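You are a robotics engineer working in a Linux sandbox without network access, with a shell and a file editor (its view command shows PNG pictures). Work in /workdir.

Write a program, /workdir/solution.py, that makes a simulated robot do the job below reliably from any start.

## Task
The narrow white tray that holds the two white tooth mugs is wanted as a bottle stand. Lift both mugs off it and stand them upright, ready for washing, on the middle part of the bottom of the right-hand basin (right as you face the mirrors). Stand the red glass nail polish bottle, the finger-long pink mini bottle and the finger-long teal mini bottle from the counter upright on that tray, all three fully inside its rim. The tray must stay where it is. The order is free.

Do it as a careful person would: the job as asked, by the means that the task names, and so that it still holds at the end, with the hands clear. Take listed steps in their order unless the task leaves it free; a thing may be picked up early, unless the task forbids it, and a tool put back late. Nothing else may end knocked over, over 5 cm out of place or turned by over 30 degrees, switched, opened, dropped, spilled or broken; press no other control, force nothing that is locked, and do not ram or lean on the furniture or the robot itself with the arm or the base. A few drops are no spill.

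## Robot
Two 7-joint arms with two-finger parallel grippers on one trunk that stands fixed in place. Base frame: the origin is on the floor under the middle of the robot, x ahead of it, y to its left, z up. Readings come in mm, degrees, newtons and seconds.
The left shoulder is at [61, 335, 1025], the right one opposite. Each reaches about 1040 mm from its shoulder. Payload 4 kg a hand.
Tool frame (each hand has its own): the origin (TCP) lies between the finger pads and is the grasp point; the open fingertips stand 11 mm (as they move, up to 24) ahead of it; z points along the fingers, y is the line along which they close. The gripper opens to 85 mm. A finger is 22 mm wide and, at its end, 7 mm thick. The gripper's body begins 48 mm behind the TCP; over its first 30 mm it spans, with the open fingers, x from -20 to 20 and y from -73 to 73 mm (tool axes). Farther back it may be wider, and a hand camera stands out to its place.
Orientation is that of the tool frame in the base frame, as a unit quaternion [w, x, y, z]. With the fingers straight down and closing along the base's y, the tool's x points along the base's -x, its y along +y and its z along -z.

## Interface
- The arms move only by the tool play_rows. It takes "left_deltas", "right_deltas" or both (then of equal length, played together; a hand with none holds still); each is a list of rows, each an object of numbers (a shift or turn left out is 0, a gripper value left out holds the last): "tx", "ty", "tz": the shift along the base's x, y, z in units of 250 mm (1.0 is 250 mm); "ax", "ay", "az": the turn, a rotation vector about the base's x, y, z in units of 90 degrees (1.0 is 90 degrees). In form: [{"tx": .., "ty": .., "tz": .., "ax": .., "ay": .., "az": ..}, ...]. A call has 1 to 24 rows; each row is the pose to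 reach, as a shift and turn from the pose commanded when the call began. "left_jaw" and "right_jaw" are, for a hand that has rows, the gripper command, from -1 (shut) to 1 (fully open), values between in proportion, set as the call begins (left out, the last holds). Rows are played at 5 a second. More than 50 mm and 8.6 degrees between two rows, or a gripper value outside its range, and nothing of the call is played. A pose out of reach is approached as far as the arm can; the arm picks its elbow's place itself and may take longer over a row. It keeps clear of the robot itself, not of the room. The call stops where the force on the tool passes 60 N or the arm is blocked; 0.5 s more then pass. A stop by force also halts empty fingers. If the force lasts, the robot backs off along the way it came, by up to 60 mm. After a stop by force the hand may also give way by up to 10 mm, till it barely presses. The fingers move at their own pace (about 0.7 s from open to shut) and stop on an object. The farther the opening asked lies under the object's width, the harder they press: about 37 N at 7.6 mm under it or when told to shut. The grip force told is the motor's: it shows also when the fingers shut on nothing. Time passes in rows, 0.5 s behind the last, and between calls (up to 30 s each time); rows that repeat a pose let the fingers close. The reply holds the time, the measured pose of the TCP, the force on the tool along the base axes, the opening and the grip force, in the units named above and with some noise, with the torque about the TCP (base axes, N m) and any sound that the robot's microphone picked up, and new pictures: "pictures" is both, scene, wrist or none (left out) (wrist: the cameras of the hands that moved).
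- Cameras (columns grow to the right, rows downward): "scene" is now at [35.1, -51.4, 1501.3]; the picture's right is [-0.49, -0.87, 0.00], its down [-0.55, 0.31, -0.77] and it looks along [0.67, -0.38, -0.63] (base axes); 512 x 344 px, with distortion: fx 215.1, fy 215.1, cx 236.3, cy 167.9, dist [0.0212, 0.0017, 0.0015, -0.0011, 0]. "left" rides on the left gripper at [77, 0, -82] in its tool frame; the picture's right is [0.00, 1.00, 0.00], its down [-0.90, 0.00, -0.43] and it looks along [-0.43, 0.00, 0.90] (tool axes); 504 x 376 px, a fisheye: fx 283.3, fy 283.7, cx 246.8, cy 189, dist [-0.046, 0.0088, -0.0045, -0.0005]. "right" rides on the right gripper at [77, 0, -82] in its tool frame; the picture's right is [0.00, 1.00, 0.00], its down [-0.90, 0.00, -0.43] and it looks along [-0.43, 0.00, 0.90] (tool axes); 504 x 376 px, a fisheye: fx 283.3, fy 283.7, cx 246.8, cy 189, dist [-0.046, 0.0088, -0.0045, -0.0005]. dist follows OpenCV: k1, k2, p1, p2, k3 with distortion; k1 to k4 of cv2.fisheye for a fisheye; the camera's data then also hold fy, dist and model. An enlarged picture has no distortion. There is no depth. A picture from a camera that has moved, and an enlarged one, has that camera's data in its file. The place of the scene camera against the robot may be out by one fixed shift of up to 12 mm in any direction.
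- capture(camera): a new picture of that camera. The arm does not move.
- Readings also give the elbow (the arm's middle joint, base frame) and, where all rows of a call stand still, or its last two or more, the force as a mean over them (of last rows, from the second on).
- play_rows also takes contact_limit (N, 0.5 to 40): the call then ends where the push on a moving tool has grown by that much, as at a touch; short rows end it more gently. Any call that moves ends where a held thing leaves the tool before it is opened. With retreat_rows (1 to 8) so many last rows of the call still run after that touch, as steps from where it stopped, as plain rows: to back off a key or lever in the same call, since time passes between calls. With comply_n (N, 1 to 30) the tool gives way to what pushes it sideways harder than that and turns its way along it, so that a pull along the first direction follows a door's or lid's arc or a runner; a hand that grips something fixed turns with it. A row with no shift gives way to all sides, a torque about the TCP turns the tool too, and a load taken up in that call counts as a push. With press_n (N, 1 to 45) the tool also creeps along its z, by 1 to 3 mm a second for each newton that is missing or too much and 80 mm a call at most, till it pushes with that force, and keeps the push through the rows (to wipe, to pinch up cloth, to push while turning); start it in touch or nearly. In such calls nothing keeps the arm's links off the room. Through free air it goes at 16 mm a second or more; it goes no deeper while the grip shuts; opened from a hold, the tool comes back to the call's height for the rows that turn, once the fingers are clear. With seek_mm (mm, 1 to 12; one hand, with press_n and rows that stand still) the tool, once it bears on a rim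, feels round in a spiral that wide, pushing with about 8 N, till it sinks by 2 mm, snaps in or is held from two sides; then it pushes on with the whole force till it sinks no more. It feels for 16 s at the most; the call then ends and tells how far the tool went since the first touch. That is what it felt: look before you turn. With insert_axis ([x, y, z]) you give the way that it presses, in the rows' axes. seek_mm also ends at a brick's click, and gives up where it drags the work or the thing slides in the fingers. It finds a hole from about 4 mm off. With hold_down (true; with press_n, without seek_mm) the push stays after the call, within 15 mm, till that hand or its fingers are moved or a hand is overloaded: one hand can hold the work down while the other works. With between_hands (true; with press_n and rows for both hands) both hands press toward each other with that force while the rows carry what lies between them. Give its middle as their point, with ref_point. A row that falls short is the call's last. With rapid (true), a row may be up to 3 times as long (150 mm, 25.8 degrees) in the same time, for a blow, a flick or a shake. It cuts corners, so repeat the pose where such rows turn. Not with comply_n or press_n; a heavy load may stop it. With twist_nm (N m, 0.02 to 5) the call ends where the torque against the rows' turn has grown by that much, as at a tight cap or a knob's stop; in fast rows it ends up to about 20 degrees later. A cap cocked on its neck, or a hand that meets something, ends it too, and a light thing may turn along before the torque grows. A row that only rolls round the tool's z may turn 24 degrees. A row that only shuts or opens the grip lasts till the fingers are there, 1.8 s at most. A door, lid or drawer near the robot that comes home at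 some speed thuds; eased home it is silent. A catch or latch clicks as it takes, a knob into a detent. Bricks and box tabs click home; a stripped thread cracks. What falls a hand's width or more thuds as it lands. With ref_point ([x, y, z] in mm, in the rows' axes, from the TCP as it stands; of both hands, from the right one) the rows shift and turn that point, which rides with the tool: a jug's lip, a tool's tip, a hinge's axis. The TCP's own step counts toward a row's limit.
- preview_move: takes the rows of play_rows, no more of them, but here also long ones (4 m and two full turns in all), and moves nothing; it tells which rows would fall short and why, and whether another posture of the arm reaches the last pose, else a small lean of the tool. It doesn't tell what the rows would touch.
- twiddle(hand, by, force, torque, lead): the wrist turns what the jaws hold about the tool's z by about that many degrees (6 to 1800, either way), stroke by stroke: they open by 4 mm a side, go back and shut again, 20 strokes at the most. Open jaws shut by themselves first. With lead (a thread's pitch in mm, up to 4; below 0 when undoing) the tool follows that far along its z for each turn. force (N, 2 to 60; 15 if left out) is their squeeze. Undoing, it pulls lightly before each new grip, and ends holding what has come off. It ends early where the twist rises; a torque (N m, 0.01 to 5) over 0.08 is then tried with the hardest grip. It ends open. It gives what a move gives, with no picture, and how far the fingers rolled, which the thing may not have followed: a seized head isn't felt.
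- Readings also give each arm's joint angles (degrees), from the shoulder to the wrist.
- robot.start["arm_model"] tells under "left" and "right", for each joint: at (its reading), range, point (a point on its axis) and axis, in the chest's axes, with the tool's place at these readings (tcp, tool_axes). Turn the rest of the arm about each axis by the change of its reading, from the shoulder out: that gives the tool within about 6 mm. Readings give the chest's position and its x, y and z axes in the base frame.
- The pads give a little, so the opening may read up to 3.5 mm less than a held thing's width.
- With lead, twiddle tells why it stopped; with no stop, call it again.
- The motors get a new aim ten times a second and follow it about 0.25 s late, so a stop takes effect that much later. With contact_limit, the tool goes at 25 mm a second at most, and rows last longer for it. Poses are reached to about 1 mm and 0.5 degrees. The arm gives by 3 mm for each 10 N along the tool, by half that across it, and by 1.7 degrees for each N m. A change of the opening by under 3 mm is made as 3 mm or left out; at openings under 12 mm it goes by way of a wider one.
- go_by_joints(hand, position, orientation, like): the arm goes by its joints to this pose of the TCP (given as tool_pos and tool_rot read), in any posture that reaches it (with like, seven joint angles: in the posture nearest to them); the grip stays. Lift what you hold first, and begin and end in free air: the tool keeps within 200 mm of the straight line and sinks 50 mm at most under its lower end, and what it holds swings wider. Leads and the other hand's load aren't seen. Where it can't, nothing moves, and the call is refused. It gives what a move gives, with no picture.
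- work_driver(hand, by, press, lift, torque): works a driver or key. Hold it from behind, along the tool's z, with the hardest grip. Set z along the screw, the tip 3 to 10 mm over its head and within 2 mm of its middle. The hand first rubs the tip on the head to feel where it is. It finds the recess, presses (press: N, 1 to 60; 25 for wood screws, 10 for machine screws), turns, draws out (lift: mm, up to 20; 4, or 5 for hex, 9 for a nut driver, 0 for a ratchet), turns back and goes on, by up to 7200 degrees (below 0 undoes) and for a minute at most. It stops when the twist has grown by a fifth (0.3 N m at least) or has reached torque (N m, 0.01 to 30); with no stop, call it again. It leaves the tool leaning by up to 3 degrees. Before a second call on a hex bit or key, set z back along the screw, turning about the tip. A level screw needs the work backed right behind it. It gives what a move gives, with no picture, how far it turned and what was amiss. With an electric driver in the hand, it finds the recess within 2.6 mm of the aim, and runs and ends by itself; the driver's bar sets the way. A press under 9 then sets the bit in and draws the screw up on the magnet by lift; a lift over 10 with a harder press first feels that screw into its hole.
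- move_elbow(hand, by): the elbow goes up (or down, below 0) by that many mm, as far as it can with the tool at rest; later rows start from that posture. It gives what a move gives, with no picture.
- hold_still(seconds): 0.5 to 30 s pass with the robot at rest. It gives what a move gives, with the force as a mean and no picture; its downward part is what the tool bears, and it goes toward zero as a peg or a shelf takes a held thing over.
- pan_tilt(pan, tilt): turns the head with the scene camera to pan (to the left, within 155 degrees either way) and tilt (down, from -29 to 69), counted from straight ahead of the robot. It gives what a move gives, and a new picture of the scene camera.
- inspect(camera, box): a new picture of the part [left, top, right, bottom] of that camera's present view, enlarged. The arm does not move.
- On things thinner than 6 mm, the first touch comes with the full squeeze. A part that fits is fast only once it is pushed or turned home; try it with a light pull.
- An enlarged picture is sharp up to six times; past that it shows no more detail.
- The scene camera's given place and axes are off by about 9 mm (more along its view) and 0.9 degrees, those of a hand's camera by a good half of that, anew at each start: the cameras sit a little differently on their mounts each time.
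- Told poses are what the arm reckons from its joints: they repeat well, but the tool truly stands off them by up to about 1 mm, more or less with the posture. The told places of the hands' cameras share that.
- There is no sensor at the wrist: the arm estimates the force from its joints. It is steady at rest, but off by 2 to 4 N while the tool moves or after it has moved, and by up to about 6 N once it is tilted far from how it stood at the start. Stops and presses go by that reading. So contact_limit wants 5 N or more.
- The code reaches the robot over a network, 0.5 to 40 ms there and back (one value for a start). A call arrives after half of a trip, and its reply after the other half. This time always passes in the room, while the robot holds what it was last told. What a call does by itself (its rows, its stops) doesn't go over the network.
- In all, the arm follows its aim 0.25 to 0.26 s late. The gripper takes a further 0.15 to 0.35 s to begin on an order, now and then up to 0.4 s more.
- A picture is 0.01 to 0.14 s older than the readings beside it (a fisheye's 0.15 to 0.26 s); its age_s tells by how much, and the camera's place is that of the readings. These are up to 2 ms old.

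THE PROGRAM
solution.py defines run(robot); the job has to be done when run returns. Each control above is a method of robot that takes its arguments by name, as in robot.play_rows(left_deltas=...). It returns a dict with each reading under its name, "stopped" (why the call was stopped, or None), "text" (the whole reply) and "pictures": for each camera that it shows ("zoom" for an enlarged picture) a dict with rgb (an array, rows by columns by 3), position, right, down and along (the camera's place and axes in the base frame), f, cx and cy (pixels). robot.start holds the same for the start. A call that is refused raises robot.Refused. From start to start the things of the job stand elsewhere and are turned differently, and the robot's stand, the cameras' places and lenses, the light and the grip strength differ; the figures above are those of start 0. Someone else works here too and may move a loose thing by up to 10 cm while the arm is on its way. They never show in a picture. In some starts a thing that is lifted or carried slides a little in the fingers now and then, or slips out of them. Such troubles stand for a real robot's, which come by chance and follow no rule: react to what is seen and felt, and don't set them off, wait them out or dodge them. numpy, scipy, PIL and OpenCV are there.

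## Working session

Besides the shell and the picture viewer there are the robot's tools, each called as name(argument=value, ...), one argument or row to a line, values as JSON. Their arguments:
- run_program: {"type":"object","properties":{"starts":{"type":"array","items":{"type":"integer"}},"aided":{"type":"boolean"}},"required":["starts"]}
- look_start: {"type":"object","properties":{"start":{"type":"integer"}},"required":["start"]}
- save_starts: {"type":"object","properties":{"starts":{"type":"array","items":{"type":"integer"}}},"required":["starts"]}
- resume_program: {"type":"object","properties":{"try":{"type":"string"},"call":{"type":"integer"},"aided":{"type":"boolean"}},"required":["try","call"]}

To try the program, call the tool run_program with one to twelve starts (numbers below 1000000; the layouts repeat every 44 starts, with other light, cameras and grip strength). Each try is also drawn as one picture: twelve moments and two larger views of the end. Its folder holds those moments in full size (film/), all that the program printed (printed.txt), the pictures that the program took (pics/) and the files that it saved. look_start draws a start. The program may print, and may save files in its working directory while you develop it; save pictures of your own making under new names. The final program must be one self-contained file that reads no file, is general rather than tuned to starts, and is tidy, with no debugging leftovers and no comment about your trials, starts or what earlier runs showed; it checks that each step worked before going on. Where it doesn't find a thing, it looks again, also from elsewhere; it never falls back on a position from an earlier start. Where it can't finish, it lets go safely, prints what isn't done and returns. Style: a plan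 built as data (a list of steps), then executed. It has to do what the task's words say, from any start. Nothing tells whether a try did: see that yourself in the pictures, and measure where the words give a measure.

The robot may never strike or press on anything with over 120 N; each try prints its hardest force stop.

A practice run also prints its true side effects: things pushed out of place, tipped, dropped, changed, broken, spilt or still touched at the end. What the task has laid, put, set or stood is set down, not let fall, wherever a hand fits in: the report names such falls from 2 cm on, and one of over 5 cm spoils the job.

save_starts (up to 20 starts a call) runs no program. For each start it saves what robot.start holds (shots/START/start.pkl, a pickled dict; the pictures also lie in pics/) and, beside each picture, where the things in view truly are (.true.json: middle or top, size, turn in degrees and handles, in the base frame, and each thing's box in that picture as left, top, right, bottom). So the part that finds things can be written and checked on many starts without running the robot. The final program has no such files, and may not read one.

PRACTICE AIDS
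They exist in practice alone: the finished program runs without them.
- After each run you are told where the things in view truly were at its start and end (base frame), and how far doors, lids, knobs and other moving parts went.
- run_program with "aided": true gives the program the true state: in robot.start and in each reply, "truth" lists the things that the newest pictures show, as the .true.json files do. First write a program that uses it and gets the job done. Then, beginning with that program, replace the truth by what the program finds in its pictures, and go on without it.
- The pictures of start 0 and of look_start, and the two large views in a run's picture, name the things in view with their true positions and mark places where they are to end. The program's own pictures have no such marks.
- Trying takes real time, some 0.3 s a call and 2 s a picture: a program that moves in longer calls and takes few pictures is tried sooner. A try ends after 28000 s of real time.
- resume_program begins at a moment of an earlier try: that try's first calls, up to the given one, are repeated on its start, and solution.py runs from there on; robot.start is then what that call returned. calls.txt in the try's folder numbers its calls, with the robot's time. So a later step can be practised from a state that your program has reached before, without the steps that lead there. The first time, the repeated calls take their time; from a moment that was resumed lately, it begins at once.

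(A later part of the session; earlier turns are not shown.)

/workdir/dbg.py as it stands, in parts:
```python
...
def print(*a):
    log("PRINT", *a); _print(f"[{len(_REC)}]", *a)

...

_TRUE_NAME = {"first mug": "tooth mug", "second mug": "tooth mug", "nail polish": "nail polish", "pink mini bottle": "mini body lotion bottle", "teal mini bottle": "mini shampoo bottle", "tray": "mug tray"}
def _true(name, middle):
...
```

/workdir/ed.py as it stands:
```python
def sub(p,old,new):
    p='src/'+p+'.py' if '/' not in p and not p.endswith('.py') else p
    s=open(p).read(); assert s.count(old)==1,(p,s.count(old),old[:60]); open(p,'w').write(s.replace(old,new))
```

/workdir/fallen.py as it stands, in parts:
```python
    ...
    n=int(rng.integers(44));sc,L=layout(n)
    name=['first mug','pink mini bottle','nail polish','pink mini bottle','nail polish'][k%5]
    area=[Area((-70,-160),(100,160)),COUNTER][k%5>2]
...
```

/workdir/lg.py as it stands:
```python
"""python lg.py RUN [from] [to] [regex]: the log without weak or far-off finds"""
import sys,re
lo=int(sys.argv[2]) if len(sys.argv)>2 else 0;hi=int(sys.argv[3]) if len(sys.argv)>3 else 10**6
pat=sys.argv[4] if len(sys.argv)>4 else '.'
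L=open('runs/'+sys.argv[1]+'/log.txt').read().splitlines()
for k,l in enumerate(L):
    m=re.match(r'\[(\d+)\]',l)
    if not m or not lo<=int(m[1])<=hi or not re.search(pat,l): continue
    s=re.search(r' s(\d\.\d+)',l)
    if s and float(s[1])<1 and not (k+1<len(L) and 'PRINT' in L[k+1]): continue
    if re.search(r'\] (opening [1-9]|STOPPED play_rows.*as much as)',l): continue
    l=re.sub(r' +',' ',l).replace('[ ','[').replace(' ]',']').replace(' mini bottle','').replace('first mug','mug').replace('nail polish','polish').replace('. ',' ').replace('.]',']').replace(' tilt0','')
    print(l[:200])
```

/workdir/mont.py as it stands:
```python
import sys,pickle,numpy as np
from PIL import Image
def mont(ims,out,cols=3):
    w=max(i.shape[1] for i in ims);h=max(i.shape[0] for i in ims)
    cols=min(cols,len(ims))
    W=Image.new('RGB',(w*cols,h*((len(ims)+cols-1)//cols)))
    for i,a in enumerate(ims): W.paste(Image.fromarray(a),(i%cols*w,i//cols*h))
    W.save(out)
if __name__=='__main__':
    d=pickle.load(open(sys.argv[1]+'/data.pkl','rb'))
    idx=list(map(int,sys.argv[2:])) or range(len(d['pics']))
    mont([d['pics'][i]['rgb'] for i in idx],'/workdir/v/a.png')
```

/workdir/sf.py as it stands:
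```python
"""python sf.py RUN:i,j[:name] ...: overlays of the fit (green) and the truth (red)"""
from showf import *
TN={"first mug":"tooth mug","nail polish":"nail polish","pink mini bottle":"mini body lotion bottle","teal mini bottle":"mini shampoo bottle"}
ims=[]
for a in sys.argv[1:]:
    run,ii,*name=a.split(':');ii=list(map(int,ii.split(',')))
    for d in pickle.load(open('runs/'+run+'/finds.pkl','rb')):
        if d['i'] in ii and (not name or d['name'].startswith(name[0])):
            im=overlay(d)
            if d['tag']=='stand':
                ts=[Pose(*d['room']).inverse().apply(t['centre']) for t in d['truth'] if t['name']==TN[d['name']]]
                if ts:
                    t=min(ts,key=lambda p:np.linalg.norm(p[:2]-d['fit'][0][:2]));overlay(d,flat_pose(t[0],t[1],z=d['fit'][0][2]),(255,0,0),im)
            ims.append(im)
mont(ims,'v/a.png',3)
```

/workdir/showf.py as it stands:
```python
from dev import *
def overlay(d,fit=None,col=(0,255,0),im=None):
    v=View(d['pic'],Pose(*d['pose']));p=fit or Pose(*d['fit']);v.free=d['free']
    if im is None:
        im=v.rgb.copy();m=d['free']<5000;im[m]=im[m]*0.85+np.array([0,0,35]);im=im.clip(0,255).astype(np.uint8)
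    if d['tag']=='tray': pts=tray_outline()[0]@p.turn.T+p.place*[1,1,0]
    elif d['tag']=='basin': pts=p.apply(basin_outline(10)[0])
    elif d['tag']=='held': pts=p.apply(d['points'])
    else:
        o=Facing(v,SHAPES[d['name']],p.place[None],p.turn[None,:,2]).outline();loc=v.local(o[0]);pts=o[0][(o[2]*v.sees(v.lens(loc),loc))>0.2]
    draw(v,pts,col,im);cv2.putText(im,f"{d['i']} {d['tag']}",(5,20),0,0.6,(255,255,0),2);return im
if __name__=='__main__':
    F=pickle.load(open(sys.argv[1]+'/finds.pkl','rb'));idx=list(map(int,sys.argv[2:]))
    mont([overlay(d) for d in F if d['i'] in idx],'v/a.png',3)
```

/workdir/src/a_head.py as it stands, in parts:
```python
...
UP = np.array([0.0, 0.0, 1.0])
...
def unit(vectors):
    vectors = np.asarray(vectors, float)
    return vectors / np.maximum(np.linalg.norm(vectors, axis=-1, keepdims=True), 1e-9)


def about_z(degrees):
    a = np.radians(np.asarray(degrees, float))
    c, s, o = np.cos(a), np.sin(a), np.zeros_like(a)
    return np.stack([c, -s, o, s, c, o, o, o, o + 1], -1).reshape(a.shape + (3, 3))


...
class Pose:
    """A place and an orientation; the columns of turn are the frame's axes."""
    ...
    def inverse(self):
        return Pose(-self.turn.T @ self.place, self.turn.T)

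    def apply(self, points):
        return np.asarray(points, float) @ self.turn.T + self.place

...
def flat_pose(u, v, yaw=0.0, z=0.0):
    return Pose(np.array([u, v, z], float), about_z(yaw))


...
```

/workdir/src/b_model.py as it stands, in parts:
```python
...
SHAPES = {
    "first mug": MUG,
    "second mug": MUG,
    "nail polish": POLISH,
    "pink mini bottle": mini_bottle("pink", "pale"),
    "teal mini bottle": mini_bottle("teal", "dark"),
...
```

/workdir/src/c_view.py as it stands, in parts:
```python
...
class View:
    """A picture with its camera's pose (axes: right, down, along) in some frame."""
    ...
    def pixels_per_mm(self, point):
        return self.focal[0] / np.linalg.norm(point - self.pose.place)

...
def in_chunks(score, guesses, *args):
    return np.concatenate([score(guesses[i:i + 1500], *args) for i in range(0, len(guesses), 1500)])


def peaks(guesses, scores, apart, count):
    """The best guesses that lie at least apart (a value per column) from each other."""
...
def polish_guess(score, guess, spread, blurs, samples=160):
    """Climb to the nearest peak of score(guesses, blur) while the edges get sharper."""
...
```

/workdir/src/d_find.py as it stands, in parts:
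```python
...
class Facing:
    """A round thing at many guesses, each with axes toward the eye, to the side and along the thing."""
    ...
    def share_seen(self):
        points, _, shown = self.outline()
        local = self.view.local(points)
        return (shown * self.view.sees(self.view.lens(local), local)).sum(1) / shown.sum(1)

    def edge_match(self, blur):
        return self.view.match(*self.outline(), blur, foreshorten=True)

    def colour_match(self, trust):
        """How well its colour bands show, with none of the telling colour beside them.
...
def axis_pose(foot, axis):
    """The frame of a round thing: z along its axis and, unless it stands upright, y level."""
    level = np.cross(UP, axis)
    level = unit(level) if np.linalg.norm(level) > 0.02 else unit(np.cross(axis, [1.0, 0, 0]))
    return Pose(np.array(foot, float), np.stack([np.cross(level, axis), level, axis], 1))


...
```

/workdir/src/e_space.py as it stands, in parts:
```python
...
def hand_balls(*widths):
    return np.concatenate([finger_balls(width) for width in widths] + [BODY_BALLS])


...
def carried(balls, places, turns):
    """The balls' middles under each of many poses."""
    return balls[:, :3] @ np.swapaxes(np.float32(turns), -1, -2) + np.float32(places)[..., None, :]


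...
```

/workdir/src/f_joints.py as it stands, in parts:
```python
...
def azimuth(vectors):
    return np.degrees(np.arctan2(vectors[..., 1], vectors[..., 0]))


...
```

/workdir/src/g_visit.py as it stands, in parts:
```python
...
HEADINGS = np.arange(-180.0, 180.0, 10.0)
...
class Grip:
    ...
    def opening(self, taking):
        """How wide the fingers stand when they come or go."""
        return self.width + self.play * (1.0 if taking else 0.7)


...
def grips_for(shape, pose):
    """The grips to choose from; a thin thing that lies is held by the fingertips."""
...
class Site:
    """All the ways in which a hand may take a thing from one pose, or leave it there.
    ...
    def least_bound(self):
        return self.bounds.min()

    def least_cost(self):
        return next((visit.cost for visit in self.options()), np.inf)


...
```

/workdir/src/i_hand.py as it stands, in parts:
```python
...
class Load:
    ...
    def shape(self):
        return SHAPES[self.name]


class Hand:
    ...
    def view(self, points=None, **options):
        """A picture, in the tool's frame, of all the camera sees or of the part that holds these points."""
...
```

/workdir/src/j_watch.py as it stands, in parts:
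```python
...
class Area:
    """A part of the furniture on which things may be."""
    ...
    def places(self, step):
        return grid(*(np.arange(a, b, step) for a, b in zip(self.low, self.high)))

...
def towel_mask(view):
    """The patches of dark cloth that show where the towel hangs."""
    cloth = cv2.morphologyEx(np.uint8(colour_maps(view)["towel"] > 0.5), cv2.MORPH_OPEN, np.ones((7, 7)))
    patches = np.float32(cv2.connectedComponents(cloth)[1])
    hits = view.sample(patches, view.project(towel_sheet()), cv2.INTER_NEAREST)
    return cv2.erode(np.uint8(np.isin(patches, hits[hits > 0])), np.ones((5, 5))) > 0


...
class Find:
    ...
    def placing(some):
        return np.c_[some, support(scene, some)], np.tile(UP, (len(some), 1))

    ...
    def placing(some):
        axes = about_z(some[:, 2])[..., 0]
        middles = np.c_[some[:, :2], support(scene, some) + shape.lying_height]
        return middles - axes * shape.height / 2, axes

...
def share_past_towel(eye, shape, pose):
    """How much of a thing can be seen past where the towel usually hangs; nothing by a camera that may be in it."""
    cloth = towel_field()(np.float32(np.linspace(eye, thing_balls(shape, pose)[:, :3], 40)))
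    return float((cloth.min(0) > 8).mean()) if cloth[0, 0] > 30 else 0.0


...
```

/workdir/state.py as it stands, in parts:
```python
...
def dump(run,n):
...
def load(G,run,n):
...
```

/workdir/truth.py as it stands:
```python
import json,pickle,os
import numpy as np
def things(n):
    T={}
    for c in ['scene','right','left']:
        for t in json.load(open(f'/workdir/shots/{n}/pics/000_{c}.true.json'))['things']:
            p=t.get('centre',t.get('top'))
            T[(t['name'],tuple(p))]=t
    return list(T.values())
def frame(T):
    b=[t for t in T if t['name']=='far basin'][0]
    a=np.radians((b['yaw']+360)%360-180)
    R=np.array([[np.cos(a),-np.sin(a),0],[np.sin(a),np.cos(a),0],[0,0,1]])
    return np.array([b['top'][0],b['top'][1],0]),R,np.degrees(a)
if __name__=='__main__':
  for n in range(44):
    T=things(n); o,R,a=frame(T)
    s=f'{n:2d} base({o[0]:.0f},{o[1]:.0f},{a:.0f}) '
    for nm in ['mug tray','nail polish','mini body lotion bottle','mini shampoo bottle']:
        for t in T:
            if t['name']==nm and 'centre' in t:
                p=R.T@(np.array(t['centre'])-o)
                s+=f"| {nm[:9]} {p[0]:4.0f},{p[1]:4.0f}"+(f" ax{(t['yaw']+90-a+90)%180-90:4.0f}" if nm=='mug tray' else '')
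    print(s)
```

View /workdir/v/a.png

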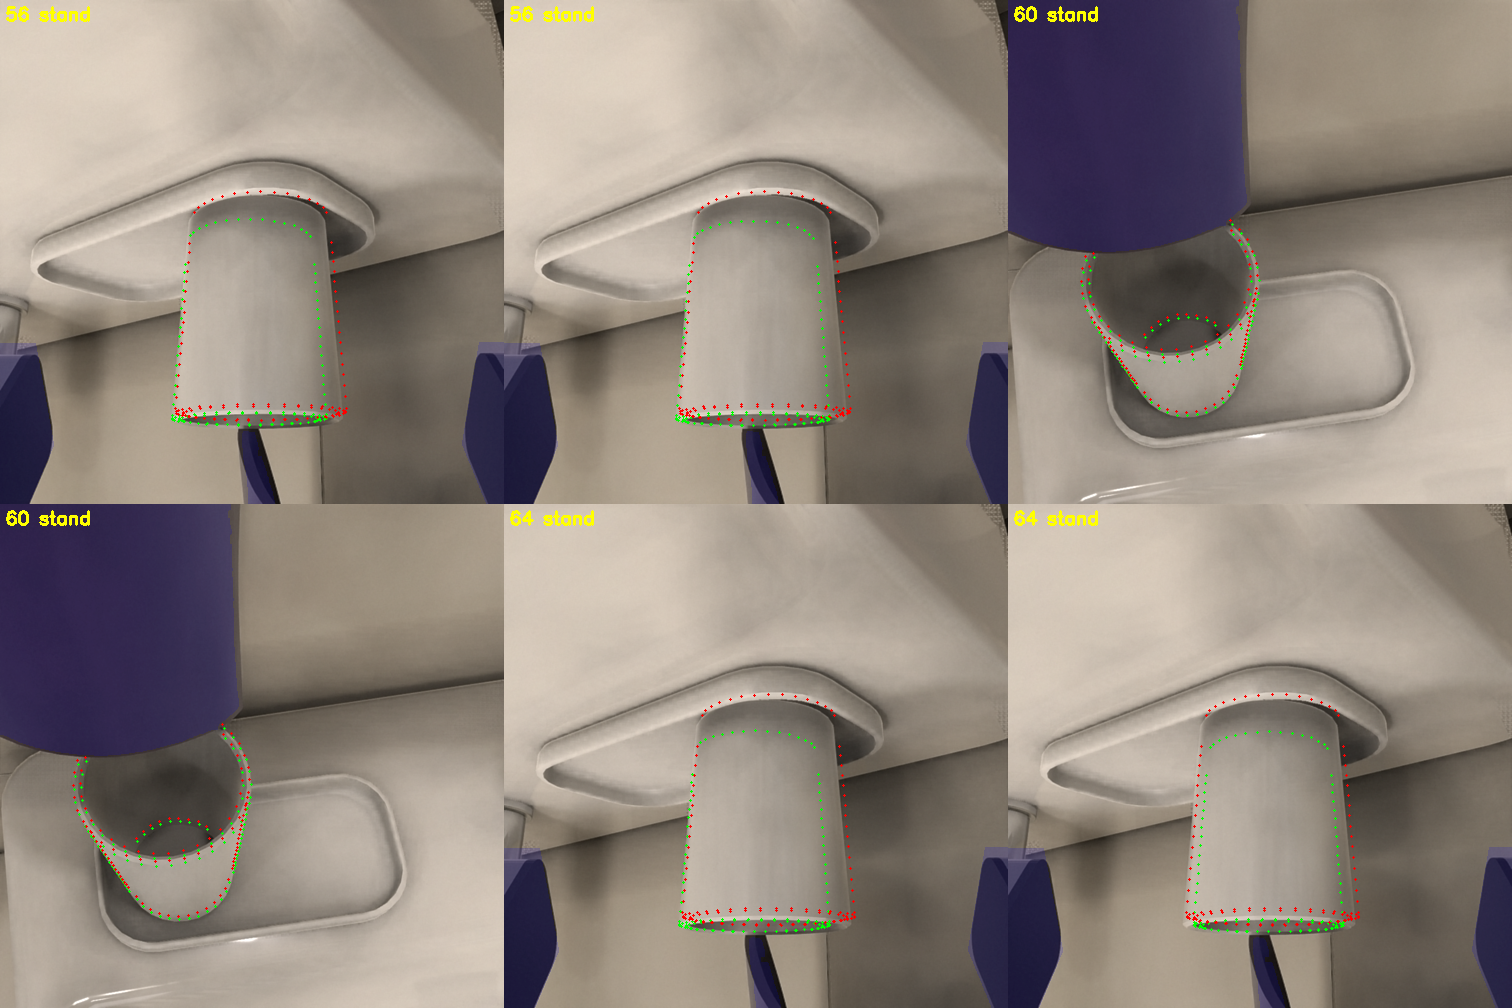

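```bash
cd /workdir && export OMP_NUM_THREADS=1 OPENBLAS_NUM_THREADS=1 && ls runs/*/finds.pkl | tr '\n' ' '; df -h /workdir | tail -1; free -g | head -2; cat replay.py; (time python holds.py runs/025_start32 runs/025_start36 runs/025_start38 runs/025_start40 ) > /tmp/h1.txt 2>&1 & (time python holds.py runs/025_start41 runs/025_start42 runs/025_start43 runs/025_start37) > /tmp/h2.txt 2>&1 ; wait; cat /tmp/h1.txt /tmp/h2.txt
```

```text
runs/012_start0/finds.pkl runs/015_start0/finds.pkl runs/015_start1/finds.pkl runs/016_start1/finds.pkl runs/016_start2/finds.pkl runs/016_start3/finds.pkl runs/016_start4/finds.pkl runs/016_start5/finds.pkl runs/016_start6/finds.pkl runs/017_start10/finds.pkl runs/017_start11/finds.pkl runs/017_start12/finds.pkl runs/017_start13/finds.pkl runs/017_start14/finds.pkl runs/017_start7/finds.pkl runs/017_start8/finds.pkl runs/017_start9/finds.pkl runs/018_start10/finds.pkl runs/018_start13/finds.pkl runs/020_start13/finds.pkl runs/020_start22/finds.pkl runs/020_start24/finds.pkl runs/020_start26/finds.pkl runs/021_start32/finds.pkl runs/025_start39/finds.pkl /dev/vda        252G   10G   72G  13% /
               total        used        free      shared  buff/cache   available
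Mem:               3           0           2           0           0           3
"""python replay.py RUN LAST : re-run the run's own solution on its recorded replies; keeps drawn finds in finds.pkl"""
import sys,pickle,os
import numpy as np,cv2
class End(BaseException): pass
class Fake:
    class Refused(Exception): pass
    def __init__(s,run,last):
        s.start,s.rec=pickle.load(open(run+'/rec.pkl','rb'));s.i=0;s.last=min(last,len(s.rec))
    def __getattr__(s,name):
        def f(**k):
            if s.i>=s.last: raise End()
            n,a,r=s.rec[s.i];s.i+=1
            if n!=name: print('DIVERGED at',s.i,n,name);raise End()
            if isinstance(r,str): raise s.Refused(r)
            return r
        return f
def replay(run,last=10**6,src=None,echo=False):
    import types
    m=types.ModuleType('sol');sys.modules['sol']=m;G=m.__dict__
    exec(compile(open(src or run+'/solution.py').read(),'sol','exec'),G);G['_ECHO']=True
    if not echo: G['_print']=lambda *a:None
    try: G['run'](Fake(run,last))
    except End: pass
    return G
if __name__=='__main__':
    run=sys.argv[1];G=replay(run,int(sys.argv[2]) if len(sys.argv)>2 else 10**6)
    out=[]
    for i,tag,pic,pose,free,f,truth,room in G['_DRAW']:
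        d=dict(i=i,tag=tag,pic=pic,pose=(pose.place,pose.turn),free=free,truth=truth,room=(room.place,room.turn))
        if tag=='held': d.update(name=tag,points=f[0],fit=(f[1].place,f[1].turn))
        elif hasattr(f,'shape'): d.update(name=G['_name'](f.shape),fit=(f.pose.place,f.pose.turn),e=f.edges,c=f.colours)
        else: d.update(name=tag,fit=(f.place,f.turn))
        out.append(d)
    pickle.dump(out,open(run+'/finds.pkl','wb'));print(len(out),'finds')

real	2m45.442s
user	2m42.052s
sys	0m2.034s

real	3m22.595s
user	3m19.835s
sys	0m1.538s
```

```bash
cd /workdir && export OMP_NUM_THREADS=1 OPENBLAS_NUM_THREADS=1 && cat > regress3.py <<'EOF'
"""python regress3.py PART: refit the recorded close finds with and without freedom in height"""
from dev import *
TN={"first mug":"tooth mug","nail polish":"nail polish","pink mini bottle":"mini body lotion bottle","teal mini bottle":"mini shampoo bottle"}
def fit(view,shape,places,z,sigma,weight):
    def score(some,blur):
        feet=np.c_[some[:,:2],z+(some[:,2] if some.shape[1]>2 else 0*some[:,0])]
        f=Facing(view,shape,feet,np.tile(UP,(len(some),1)))
        return f.edge_match(blur)+0.4*shape.colour_weight*f.colour_match(0.6)-(weight*np.square(some[:,2]/sigma) if some.shape[1]>2 else 0)
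    spread=np.array([1.75,1.75]);g=places
    scale=view.pixels_per_mm(np.r_[g.mean(0),z]);wide=float(np.clip(0.7*spread[0]*scale,1.5,5))
    if sigma: g=np.concatenate([np.c_[g,np.full(len(g),d)] for d in (-2.5,0,2.5)]);spread=np.r_[spread,1.2]
    starts=peaks(g,in_chunks(score,g,wide),4*spread,3)
    fits=[polish_guess(score,s,spread,(wide,(wide+1.2)/2,1.2),100) for s in starts]
    b=max(fits,key=lambda f:f[1])[0];b=np.r_[b,0][:3]
    f=Facing(view,shape,np.r_[b[:2],z+b[2]][None],UP[None])
    return b,float(f.edge_match(1.2)[0])
rng=np.random.default_rng(0);out=[]
for run in sorted(glob.glob('runs/0[12][5-90-9]*/finds.pkl'))[int(sys.argv[1])::2]:
    if run[5:8]<'016': continue
    seen=set()
    for d in pickle.load(open(run,'rb')):
        if d['tag']!='stand' or (d['i'],d['name'],tuple(d['fit'][0][:2]//50)) in seen: continue
        seen.add((d['i'],d['name'],tuple(d['fit'][0][:2]//50)))
        sh=SHAPES[d['name']];room=Pose(*d['room']).inverse();v=View(d['pic'],Pose(*d['pose']));v.free=np.where(towel_mask(v),0,d['free']);f0=d['fit'][0]
        ts=[room.apply(t['centre']) for t in d['truth'] if t['name']==TN[d['name']] and t.get('tilt',0)<10]
        if not ts: continue
        t=min(ts,key=lambda p:np.linalg.norm(p[:2]-f0[:2]));dist=np.linalg.norm(v.pose.place-f0)
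        if dist>330 or np.linalg.norm(t[:2]-f0[:2])>55 or (d['free']==0).mean()>0.5: continue
        z=t[2]-sh.height/2;z=min((813,827,929),key=lambda a:abs(a-z));c=t[:2]+rng.normal(0,2,2)
        pose=flat_pose(*c,z=z)
        sight=min(Facing(v,sh,pose.place[None],UP[None]).share_seen()[0],share_past_towel(v.pose.place,sh,pose))
        if sight<0.4: continue
        ray=np.r_[t[:2],z+sh.grip_height]-v.pose.place;ax=about_z(azimuth(ray))[:2,:2]
        row=dict(run=run[5:-10],i=d['i'],name=d['name'],elev=-np.degrees(np.arcsin(unit(ray)[2])),dist=np.linalg.norm(ray),sight=sight)
        for key,(s,w) in dict(a=(0,0),b=(2,0.01),c=(2,0.03)).items():
            b,e=fit(v,sh,c+Area((-24,-24),(24,24)).places(2.5),z,s,w);row[key]=(*((b[:2]-t[:2])@ax),b[2],e)
        out.append(row)
pickle.dump(out,open(f'/tmp/reg{sys.argv[1]}.pkl','wb'));print(len(out))
EOF
(time python regress3.py 0) > /tmp/h1.txt 2>&1 & (time python regress3.py 1) > /tmp/h2.txt 2>&1; wait; cat /tmp/h1.txt /tmp/h2.txt
cat > regshow.py <<'EOF'
import pickle,numpy as np
np.set_printoptions(precision=2,suppress=True,linewidth=170)
R=sum((pickle.load(open(f'/tmp/reg{i}.pkl','rb')) for i in (0,1)),[])
keys=[k for k in R[0] if len(k)==1 and k!='i']
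for mug in (1,0):
  for lo,hi in ((-90,12),(12,25),(25,45),(45,91)):
    S=[r for r in R if lo<=r['elev']<hi and ('mug' in r['name'])==mug]
    if not S: continue
    print('mug' if mug else 'bottle',lo,hi,len(S))
    for k in keys:
        A=np.array([r[k] for r in S]);print('   ',k,'along med/rms/max',np.median(A[:,0]).round(1),np.sqrt((A[:,0]**2).mean()).round(1),np.abs(A[:,0]).max().round(1),'across rms/max',np.sqrt((A[:,1]**2).mean()).round(1),np.abs(A[:,1]).max().round(1),'dz',A[:,2].mean().round(1),A[:,2].std().round(1),'edges',np.percentile(A[:,3],[0,10,50]))
for r in R:
    if max(np.hypot(*r[k][:2]) for k in keys)>6: print(r['run'],r['i'],r['name'][:6],f"el{r['elev']:.0f} d{r['dist']:.0f} s{r['sight']:.1f}",*[np.array(r[k]).round(1) for k in keys])
EOF
python regshow.py
```

```text
349

real	2m15.683s
user	2m12.431s
sys	0m1.695s
370

real	2m29.133s
user	2m25.166s
sys	0m2.553s
mug -90 12 22
    a along med/rms/max -0.3 17.8 53.5 across rms/max 3.0 9.3 dz 0.0 0.0 edges [0.39 0.43 0.57]
    b along med/rms/max -0.2 0.7 1.7 across rms/max 0.9 1.9 dz 0.8 1.1 edges [0.61 0.61 0.68]
    c along med/rms/max -0.1 0.7 2.0 across rms/max 0.9 1.9 dz 0.8 1.1 edges [0.6  0.61 0.68]
mug 12 25 26
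    a along med/rms/max -1.5 6.0 21.9 across rms/max 1.4 2.8 dz 0.0 0.0 edges [0.28 0.43 0.57]
    b along med/rms/max -0.2 9.4 29.1 across rms/max 1.5 3.7 dz 0.1 1.6 edges [0.32 0.48 0.63]
    c along med/rms/max -1.0 9.3 29.1 across rms/max 1.5 3.7 dz 0.2 1.2 edges [0.31 0.47 0.63]
mug 25 45 80
    a along med/rms/max 0.1 2.0 8.3 across rms/max 0.9 2.6 dz 0.0 0.0 edges [0.4  0.54 0.65]
    b along med/rms/max -0.1 1.3 3.5 across rms/max 0.9 2.5 dz -0.2 1.2 edges [0.4  0.57 0.69]
    c along med/rms/max -0.0 1.5 6.1 across rms/max 0.9 2.5 dz -0.0 0.9 edges [0.4  0.57 0.69]
mug 45 91 107
    a along med/rms/max -0.5 1.4 3.5 across rms/max 1.1 3.0 dz 0.0 0.0 edges [0.4  0.52 0.63]
    b along med/rms/max -0.1 1.1 2.9 across rms/max 1.1 2.9 dz -1.0 1.2 edges [0.41 0.54 0.65]
    c along med/rms/max -0.2 1.2 2.8 across rms/max 1.1 2.9 dz -0.7 0.8 edges [0.4  0.54 0.65]
bottle -90 12 12
    a along med/rms/max -2.7 6.2 13.9 across rms/max 0.8 1.8 dz 0.0 0.0 edges [0.38 0.42 0.56]
    b along med/rms/max -3.2 3.7 5.4 across rms/max 0.8 1.9 dz -0.7 1.1 edges [0.49 0.56 0.62]
    c along med/rms/max -3.7 4.3 7.3 across rms/max 0.8 1.9 dz -0.5 0.9 edges [0.49 0.56 0.62]
bottle 12 25 65
    a along med/rms/max -1.7 3.8 12.5 across rms/max 1.3 4.2 dz 0.0 0.0 edges [0.4  0.45 0.55]
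    b along med/rms/max 0.2 3.7 9.5 across rms/max 1.3 4.4 dz -0.3 1.5 edges [0.42 0.51 0.61]
    c along med/rms/max 0.3 3.6 9.7 across rms/max 1.3 4.4 dz -0.3 1.2 edges [0.4  0.51 0.61]
bottle 25 45 196
    a along med/rms/max -0.5 2.3 7.1 across rms/max 1.2 3.4 dz 0.0 0.0 edges [0.34 0.51 0.6 ]
    b along med/rms/max 0.9 2.4 7.2 across rms/max 1.2 3.4 dz -0.5 1.5 edges [0.34 0.56 0.63]
    c along med/rms/max 0.5 2.2 6.4 across rms/max 1.2 3.4 dz -0.4 1.0 edges [0.34 0.56 0.63]
bottle 45 91 211
    a along med/rms/max -0.0 1.5 5.7 across rms/max 1.2 3.4 dz 0.0 0.0 edges [0.43 0.51 0.62]
    b along med/rms/max 0.3 1.7 5.5 across rms/max 1.2 3.4 dz 0.3 2.0 edges [0.43 0.56 0.65]
    c along med/rms/max 0.3 1.6 5.6 across rms/max 1.2 3.4 dz 0.1 1.1 edges [0.44 0.54 0.64]
020_start22 21 first  el13 d313 s0.6 [-13.1   2.8   0.    0.3] [-28.7   3.1   2.5   0.3] [-29.1   3.1   1.9   0.3]
020_start22 93 nail p el14 d292 s1.0 [-12.    0.4   0.    0.5] [-8.   0.4 -1.2  0.5] [-9.7  0.4 -0.6  0.5]
020_start22 96 nail p el14 d292 s1.0 [-12.5   0.1   0.    0.4] [-7.8  0.2 -1.5  0.5] [-9.5  0.1 -0.9  0.5]
020_start22 136 nail p el13 d227 s1.0 [-6.7 -0.7  0.   0.7] [-6.  -0.7 -0.2  0.7] [-6.  -0.7 -0.2  0.7]
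020_start22 141 nail p el13 d225 s1.0 [-8.7 -0.7  0.   0.7] [-5.5 -0.7 -0.8  0.7] [-5.7 -0.7 -0.7  0.7]
020_start22 144 nail p el5 d170 s1.0 [-9.5 -0.6  0.   0.4] [-3.9 -0.6 -1.3  0.7] [-4.1 -0.6 -1.3  0.7]
020_start26 152 nail p el15 d247 s0.9 [-7.4  3.1  0.   0.7] [-6.   3.1 -0.4  0.7] [-6.2  3.1 -0.3  0.7]
020_start26 214 nail p el11 d252 s0.8 [-13.9   1.2   0.    0.5] [-3.2  1.3 -2.7  0.6] [-7.3  1.2 -1.3  0.6]
020_start26 218 nail p el11 d260 s0.9 [-10.2   1.1   0.    0.6] [-3.3  1.  -2.2  0.6] [-5.5  1.1 -1.5  0.6]
025_start32 58 first  el11 d252 s0.8 [19.1  3.4  0.   0.4] [-0.2  1.   2.3  0.6] [-0.3  1.   2.2  0.6]
025_start32 58 first  el11 d252 s0.7 [22.4  3.8  0.   0.4] [-0.2  1.   2.3  0.6] [-0.1  1.   2.2  0.6]
025_start32 61 first  el9 d173 s0.9 [53.5 -9.3  0.   0.5] [0.3 0.1 1.1 0.7] [0.3 0.1 1.  0.7]
025_start37 94 nail p el23 d229 s1.0 [-3.6 -3.6  0.   0.7] [-4.8 -3.6  0.7  0.7] [-4.6 -3.6  0.6  0.7]
025_start39 56 first  el10 d236 s1.0 [26.5 -4.5  0.   0.6] [ 1.  -1.2  1.8  0.6] [ 0.9 -1.2  1.8  0.6]
025_start39 64 first  el11 d236 s1.0 [34.3 -5.6  0.   0.6] [ 0.9 -1.2  2.4  0.6] [ 0.9 -1.2  2.4  0.7]
025_start41 23 first  el14 d301 s0.5 [-13.2   2.4   0.    0.4] [-23.3   3.7   1.7   0.4] [-23.    3.7   1.1   0.4]
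025_start41 28 first  el14 d309 s0.7 [-21.9   2.8   0.    0.4] [-29.1   3.4   1.7   0.4] [-28.7   3.4   1.5   0.4]
025_start43 138 nail p el32 d228 s1.0 [-3.1  0.   0.   0.6] [-7.2 -0.   2.5  0.7] [-6.4 -0.   2.   0.7]
025_start43 141 nail p el25 d169 s1.0 [-2.1 -0.1  0.   0.6] [-6.2 -0.1  2.   0.7] [-5.9 -0.1  1.8  0.7]
017_start12 158 nail p el37 d271 s1.0 [6.7 2.9 0.  0.6] [4.6 2.9 1.7 0.7] [5.8 2.9 0.7 0.6]
017_start12 201 nail p el38 d267 s1.0 [7.1 2.5 0.  0.6] [3.7 2.6 2.4 0.6] [6.1 2.5 0.7 0.6]
017_start8 54 first  el27 d250 s0.6 [-6.6  0.4  0.   0.5] [-3.1  0.1 -1.9  0.7] [-3.4  0.1 -1.8  0.7]
017_start8 121 pink m el16 d226 s0.7 [-7.2 -0.2  0.   0.5] [-5.2 -0.3 -1.5  0.6] [-5.4 -0.3 -1.4  0.6]
018_start10 207 first  el25 d294 s0.9 [-8.3 -1.4  0.   0.6] [-0.4 -0.1 -3.6  0.7] [-6.1 -1.  -1.   0.6]
020_start13 58 first  el3 d166 s1.0 [-11.2   2.1   0.    0.5] [ 0.2 -0.   1.4  0.7] [ 0.2 -0.   1.4  0.7]
020_start13 70 first  el2 d167 s1.0 [-9.7  1.4  0.   0.5] [ 0.1 -0.5  1.2  0.7] [ 0.1 -0.5  1.2  0.7]
020_start24 160 nail p el15 d299 s0.6 [-9.   1.3  0.   0.6] [-9.5  1.3  0.1  0.6] [-9.3  1.3  0.   0.6]
021_start32 56 first  el11 d253 s0.7 [19.9  3.5  0.   0.4] [-1.2  0.9  2.5  0.6] [-1.   0.9  2.4  0.6]
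025_start38 99 nail p el27 d281 s1.0 [-6.3 -0.1  0.   0.6] [-2.6 -0.1 -2.   0.6] [-4.6 -0.1 -1.   0.6]
025_start38 215 nail p el31 d240 s0.7 [-3.4  1.4  0.   0.6] [-7.1  1.1  2.2  0.7] [-4.9  1.2  1.   0.6]
025_start42 83 first  el10 d226 s1.0 [-27.3  -3.2   0.    0.5] [-0.5  0.6 -1.9  0.7] [-0.5  0.6 -1.9  0.7]
```

```bash
cd /workdir && export OMP_NUM_THREADS=1 OPENBLAS_NUM_THREADS=1 && cp -r src src_old6 && cat ed.py && python - <<'EOF'
from ed import sub
sub('d_find','''    """The best pose of a thing, its edge match and its colour match; placing maps guesses to feet and axes."""
    def score(some, blur):
        facing = Facing(view, shape, *placing(some))
        return facing.edge_match(blur) + (1 - trust) * shape.colour_weight * facing.colour_match(trust)

    spread = np.asarray(spread, float)
    colours = in_chunks(lambda some: Facing(view, shape, *placing(some)).colour_match(trust), guesses)
    guesses = guesses[colours >= min(0.3, np.sort(colours)[-min(500, len(colours))])]
    scale = view.pixels_per_mm(placing(guesses)[0].mean(0))
    wide = float(np.clip(0.7 * spread[0] * scale, 1.5, 5.0))
    starts = peaks(guesses, in_chunks(score, guesses, wide), 4 * spread, 1 + len(spread))
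    fits = [polish_guess(score, start, spread, (wide, (wide + 1.2) / 2, 1.2), 100) for start in starts]
    feet, axes = placing(max(fits, key=lambda fit: fit[1])[0][None])
    facing = Facing(view, shape, feet, axes)
    return axis_pose(feet[0], axes[0]), float(facing.edge_match(1.2)[0]), float(facing.colour_match(trust)[0])
''','''    """The best pose of a thing, its edge match and its colour match; placing maps guesses to feet and axes.

    A thing that is trusted to be about there may show a little too high or low, since the camera may be off.
    """
    def facing(some):
        feet, axes = placing(some[:, :-1])
        return Facing(view, shape, feet + some[:, -1:] * UP, axes)

    def score(some, blur):
        seen = facing(some)
        return (seen.edge_match(blur) + (1 - trust) * shape.colour_weight * seen.colour_match(trust)
                - 0.005 * np.square(some[:, -1]))

    colours = in_chunks(lambda some: Facing(view, shape, *placing(some)).colour_match(trust), guesses)
    guesses = guesses[colours >= min(0.3, np.sort(colours)[-min(500, len(colours))])]
    wide = float(np.clip(0.7 * spread[0] * view.pixels_per_mm(placing(guesses)[0].mean(0)), 1.5, 5.0))
    guesses, spread = combined(guesses, (-2.5, 0, 2.5) if trust else (0,)), np.r_[spread, 1.2 if trust else 0.01]
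    fits = [polish_guess(score, start, spread, (wide, (wide + 1.2) / 2, 1.2), 100)
            for start in peaks(guesses, in_chunks(score, guesses, wide), 4 * spread, len(spread))]
    best = max(fits, key=lambda fit: fit[1])[0][None]
    (foot,), (axis,), seen = *placing(best[:, :-1]), facing(best)
    return axis_pose(foot, axis), float(seen.edge_match(1.2)[0]), float(seen.colour_match(trust)[0])
''')
sub('a_head','''@dataclass
class Pose:''','''def combined(rows, values):
    """Every row with every one of the values after it."""
    return np.c_[np.repeat(rows, len(values), 0), np.tile(values, len(rows))]


@dataclass
class Pose:''')
sub('j_watch','''    turns = np.arange(0, 360, 15)
    guesses = np.c_[np.repeat(places, len(turns), 0), np.tile(turns, len(places))]
''','''    guesses = combined(places, np.arange(0, 360, 15))
''')
sub('j_watch','''    yaws, fits = np.arange(-90, 90, 6), [(None, 0.25)]
''','''    fits = [(None, 0.25)]
''')
sub('j_watch','''np.c_[np.repeat(places, len(yaws), 0), np.tile(yaws, len(places))]))''','''combined(places, np.arange(-90, 90, 6))))''')
EOF
python lg.py 025_start37 120 240 | cut -c1-220; ls runs/025_start37 runs/025_start37/film
```

```text
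def sub(p,old,new):
    p='src/'+p+'.py' if '/' not in p and not p.endswith('.py') else p
    s=open(p).read(); assert s.count(old)==1,(p,s.count(old),old[:60]); open(p,'w').write(s.replace(old,new))
[121] stand polish [244.1 62.6 929] e0.64 c0.91 s1.76 ERR [-1.3 -0.8 0]
[125] stand polish [243.1 61.4 929] e0.66 c0.94 s1.82 ERR [-2.2 -2 0]
[125] tray [229.9 105.9 929] -89.29 0.62 ERR [-1.6 -2.5 0] yaw -1.2
[127] TAKE pink right sur9 t44u h60 c8.2 at[6.6 -332.2 908.4] empty[-23, -39, 47, -45, -78, 94] loaded[0, 0, 60, -31, -54, 125]
[129] stand teal [13.3 -423.9 813] e0.69 c0.91 s1.85 ERR [-0.9 -0.8 0]
[131] stand pink [14.6 -317.8 813] e0.57 c0.88 s1.63 ERR [-0.8 -0.8 0]
[134] stand pink [14.6 -317.6 813] e0.55 c0.90 s1.61 ERR [-0.8 -0.5 0]
[136] opening 0.00 -> 23.50 F [-4 -1.1 0.2] [6.1 -332.1 908.4]
[138] imprint 382 TRUE shift [-0.2 0.3 0.2] tilt 1
[139] STOPPED play_rows stopped in row 3 (right hand): the held thing left the tool; the commanded pose is now the measured one
[140] PRINT the pink has slipped out of the fingers
[150] stand mug [26.8 -109.5 827] e0.74 c0.88 s2.07 ERR [-4.1 -1.3 0.5]
[150] stand mug [-29.9 -47.7 827] e0.80 c0.93 s2.23 ERR [-3 -1.7 0.5]
[150] stand polish [238.9 58.8 929] e0.64 c0.93 s1.78 ERR [-6.5 -4.6 0]
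[150] in sight 1.00 score 1.78 blended ERR [-0 -3.6 0]
[156] stand teal [13.9 -423.6 813] e0.71 c0.81 s1.79 ERR [-0.3 -0.6 0]
[169] lie pink [19.5 -329.6 828.3] e0.65 c0.96 s1.82 ERR [0.2 -0.2 0.3] tilt90
[172] lie pink [18.6 -330.6 828.3] e0.69 c0.97 s1.89 ERR [-0.7 -1.3 0.3] tilt90
[176] stand polish [244.7 61.9 929] e0.63 c0.89 s1.74 ERR [-0.6 -1.5 0]
[176] tray [232.2 107 929] -90.95 0.61 ERR [0.7 -1.4 0] yaw -2.8
[176] SURVEY 52s {'first ': [28.0, -109.0, 827.0, 0], 'second': [-29.0, -48.0, 827.0, 0], 'nail p': [247.0, 60.0, 929.0, 0], 'teal m': [14.0, -424.0, 813.0, 0], 'pink m': [19.0, -331.0, 828.0, 90]}
[176] PLAN 6s [('teal m', 0.0, -10.0)]
[179] stand polish [245 61.7 929] e0.64 c0.89 s1.75 ERR [-0.4 -1.7 0]
[179] tray [231.8 106.8 929] -92.16 0.60 ERR [0.3 -1.6 0] yaw -4.0
[181] TAKE teal right sur0 t38o h-110 c0.9 at[13.6 -423.7 868] empty[7, 18, 62, 7, 18, 142] loaded[0, 0, 60, 0, 0, 130]
[183] lie pink [19.7 -332 828.3] e0.30 c0.65 s1.00 ERR [0.4 -2.6 0.3] tilt90
[183] in sight 0.46 score 1.00 blended ERR [0.4 -2.6 0.3] tilt90
[185] stand teal [12.9 -425.2 813] e0.43 c0.69 s1.26 ERR [-1.3 -2.1 0]
[188] stand teal [12.3 -424.7 813] e0.43 c0.62 s1.19 ERR [-1.9 -1.6 0]
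[190] opening 0.00 -> 29.20 F [-1.7 0.6 1.4] [11.7 -424.7 867.9]
[192] imprint 398 TRUE shift [-1.3 -0.9 -1.1] tilt 0
[196] held teal n398 shift [0 0 0] swivel 0.0 q0 0.91 w29.2 TRUE shift [-0.8 -1.1 -0.6] tilt 0 (est 0.1)
[200] held teal n398 shift [0 0 0] swivel 0.0 q0 0.87 w29.2 TRUE shift [-0.1 -1.6 -1.5] tilt 0 (est 0.1)
[201] stand polish [245 61.1 929] e0.55 c0.74 s1.49 ERR [-0.3 -2.2 0]
[205] held teal n398 shift [0 0 0] swivel 0.0 q0 0.78 w29.2 TRUE shift [0.1 -1.3 -1] tilt 0 (est 0.1)
[205] LEAVE teal [224.9 105 929] right sur0 t38o h-29 c6.2 at[225.2 104.8 983.9] empty[-35, 20, 51, -70, 39, 102] loaded[0, 0, 22, -100, 56, 71]
[208] glide stopped in row 12 (right [-0.6 0.3 6.6] F [-2.3 0.2 -0.8] [12 62 -46 38 75 76 -71]
[213] stand teal [223.9 104.5 929] e0.62 c0.57 s1.46 ERR [-0.6 -1.9 0]
[221] stand mug [26.8 -109.1 827] e0.72 c0.89 s2.01 ERR [-4.2 -0.9 0.5]
[221] in sight 0.97 score 2.01 blended ERR [-3.6 -1.1 0.5]
[221] stand mug [-29.9 -47.6 827] e0.79 c0.93 s2.18 ERR [-3 -1.6 0.5]
[221] stand polish [238.9 58.8 929] e0.66 c0.89 s1.78 ERR [-6.5 -4.6 0]
[221] in sight 1.00 score 1.78 blended ERR [0.5 -4 0]
[221] stand teal [220.1 102.1 929] e0.57 c0.94 s1.68 ERR [-4.4 -4.3 0]
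[221] in sight 1.00 score 1.68 blended ERR [-1.6 -3.1 0]
[221] stand teal [220.3 102 929] e0.57 c0.94 s1.68 ERR [-4.2 -4.4 0]
[221] in sight 1.00 score 1.68 blended ERR [-1.5 -3.2 0]
[227] lie pink [19.8 -329.7 828.3] e0.64 c0.98 s1.82 ERR [0.5 -0.1 0.3] tilt90
[231] stand polish [245.3 59.9 929] e0.65 c0.84 s1.73 ERR [-0.1 -3.5 0]
[231] in sight 1.00 score 1.73 blended ERR [0.1 -3.6 0]
[231] stand teal [225 103 929] e0.64 c0.85 s1.72 ERR [0.6 -3.4 0]
[231] tray [232.6 104.7 929] -91.16 0.55 ERR [1.2 -3.7 0] yaw -3.0
[231] SURVEY 22s {'first ': [27.0, -109.0, 827.0, 0], 'second': [-30.0, -48.0, 827.0, 0], 'nail p': [247.0, 60.0, 929.0, 0], 'teal m': [226.0, 104.0, 929.0, 0], 'pink m': [20.0, -330.0, 828.0, 90]}
[231] PLAN 2s []
[235] lie pink [17.9 -330.8 828.3] e0.67 c0.97 s1.87 ERR [-1.4 -1.3 0.3] tilt90
[235] PLAN 2s []
[238] lie pink [17.9 -330.5 828.3] e0.64 c0.97 s1.82 ERR [-1.4 -1.1 0.3] tilt90
[238] PLAN 3s []
runs/025_start37:
calls.txt
film
film.png
finds.pkl
holds.pkl
log.txt
pics
printed.txt
rec.pkl
solution.py

runs/025_start37/film:
00_0s.png
01_23s.png
02_72s.png
03_93s.png
04_112s.png
05_134s.png
06_180s.png
07_211s.png
08_251s.png
09_298s.png
10_370s.png
11_426s.png
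```

```bash
cd /workdir && export OMP_NUM_THREADS=1 OPENBLAS_NUM_THREADS=1 && python sf.py 025_start37:169,172,235; cat > t37.py <<'EOF'
from dev import *
import state
J=state.load(globals(),'025_start37',232);sc=J.scene;L=J.linkages;name='pink mini bottle';p=sc.things[name];sh=SHAPES[name]
print(p.place,p.turn[:,2],p.apply(UP*92))
G=grips_for(sh,p)
for slack in (0,5):
    sc.slack=slack
    S=Site(L,sc,name,p,G,True);print(slack,S.least_bound(),S.least_cost())
    for i,g in enumerate(G):
        gaps=S.scene.gaps(carried(hand_balls(g.width,g.opening(True)),S.places[i],S.turns[i]),hand_balls(g.width,g.opening(True))[:,3]).min(0)
        h=gaps.argmax()
        if gaps[h]>-8: print(i,HEADINGS[h],round(gaps[h],1),S.turns[i,h][:,2],S.bounds[:,i,h])
EOF
python t37.py
```

```text
[  19.8 -329.7  828.3] [-1.   0.1  0. ] [ -71.9 -322.6  828.3]
0 inf inf
2 -30.0 -7.2 [ 0.8  0.3 -0.6] [inf inf]
3 -30.0 -4.6 [ 0.8  0.3 -0.6] [inf inf]
6 150.0 -7.2 [ 0.8  0.3 -0.6] [inf inf]
7 150.0 -4.6 [ 0.8  0.3 -0.6] [inf inf]
11 -30.0 -5.6 [ 0.7  0.3 -0.7] [inf inf]
15 150.0 -5.6 [ 0.7  0.3 -0.7] [inf inf]
19 -30.0 -6.2 [ 0.5  0.4 -0.8] [inf inf]
23 150.0 -6.2 [ 0.5  0.4 -0.8] [inf inf]
27 -30.0 -6.1 [ 0.3  0.5 -0.8] [inf inf]
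31 150.0 -6.1 [ 0.3  0.5 -0.8] [inf inf]
34 -30.0 -7.5 [ 0.   0.5 -0.9] [inf inf]
35 -30.0 -4.9 [ 0.   0.5 -0.9] [inf inf]
38 150.0 -7.5 [ 0.   0.5 -0.9] [inf inf]
39 150.0 -4.9 [ 0.   0.5 -0.9] [inf inf]
42 -20.0 -7.2 [-0.3  0.3 -0.9] [inf inf]
43 -20.0 -6.2 [-0.3  0.3 -0.9] [inf inf]
46 160.0 -7.2 [-0.3  0.3 -0.9] [inf inf]
47 160.0 -6.2 [-0.3  0.3 -0.9] [inf inf]
5 inf inf
1 -30.0 -5.7 [ 0.8  0.3 -0.6] [inf inf]
2 -30.0 -2.2 [ 0.8  0.3 -0.6] [inf inf]
3 -30.0 0.4 [ 0.8  0.3 -0.6] [inf inf]
5 150.0 -5.7 [ 0.8  0.3 -0.6] [inf inf]
6 150.0 -2.2 [ 0.8  0.3 -0.6] [inf inf]
7 150.0 0.4 [ 0.8  0.3 -0.6] [inf inf]
9 -30.0 -6.7 [ 0.7  0.3 -0.7] [inf inf]
10 -30.0 -3.2 [ 0.7  0.3 -0.7] [inf inf]
11 -30.0 -0.6 [ 0.7  0.3 -0.7] [inf inf]
13 150.0 -6.7 [ 0.7  0.3 -0.7] [inf inf]
14 150.0 -3.2 [ 0.7  0.3 -0.7] [inf inf]
15 150.0 -0.6 [ 0.7  0.3 -0.7] [inf inf]
17 -30.0 -7.2 [ 0.5  0.4 -0.8] [inf inf]
18 -30.0 -3.8 [ 0.5  0.4 -0.8] [inf inf]
19 -30.0 -1.2 [ 0.5  0.4 -0.8] [inf inf]
21 150.0 -7.2 [ 0.5  0.4 -0.8] [inf inf]
22 150.0 -3.8 [ 0.5  0.4 -0.8] [inf inf]
23 150.0 -1.2 [ 0.5  0.4 -0.8] [inf inf]
25 -20.0 -5.3 [ 0.3  0.3 -0.9] [inf inf]
26 -30.0 -3.7 [ 0.3  0.5 -0.8] [inf inf]
27 -30.0 -1.1 [ 0.3  0.5 -0.8] [inf inf]
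29 160.0 -5.3 [ 0.3  0.3 -0.9] [inf inf]
30 150.0 -3.7 [ 0.3  0.5 -0.8] [inf inf]
31 150.0 -1.1 [ 0.3  0.5 -0.8] [inf inf]
33 -20.0 -3.9 [ 0.   0.3 -0.9] [inf inf]
34 -30.0 -2.5 [ 0.   0.5 -0.9] [inf inf]
35 -30.0 0.1 [ 0.   0.5 -0.9] [inf inf]
37 160.0 -3.9 [ 0.   0.3 -0.9] [inf inf]
38 150.0 -2.5 [ 0.   0.5 -0.9] [inf inf]
39 150.0 0.1 [ 0.   0.5 -0.9] [inf inf]
41 -20.0 -3.5 [-0.3  0.3 -0.9] [inf inf]
42 -20.0 -2.2 [-0.3  0.3 -0.9] [inf inf]
43 -20.0 -1.2 [-0.3  0.3 -0.9] [inf inf]
45 160.0 -3.5 [-0.3  0.3 -0.9] [inf inf]
46 160.0 -2.2 [-0.3  0.3 -0.9] [inf inf]
47 160.0 -1.2 [-0.3  0.3 -0.9] [inf inf]
```

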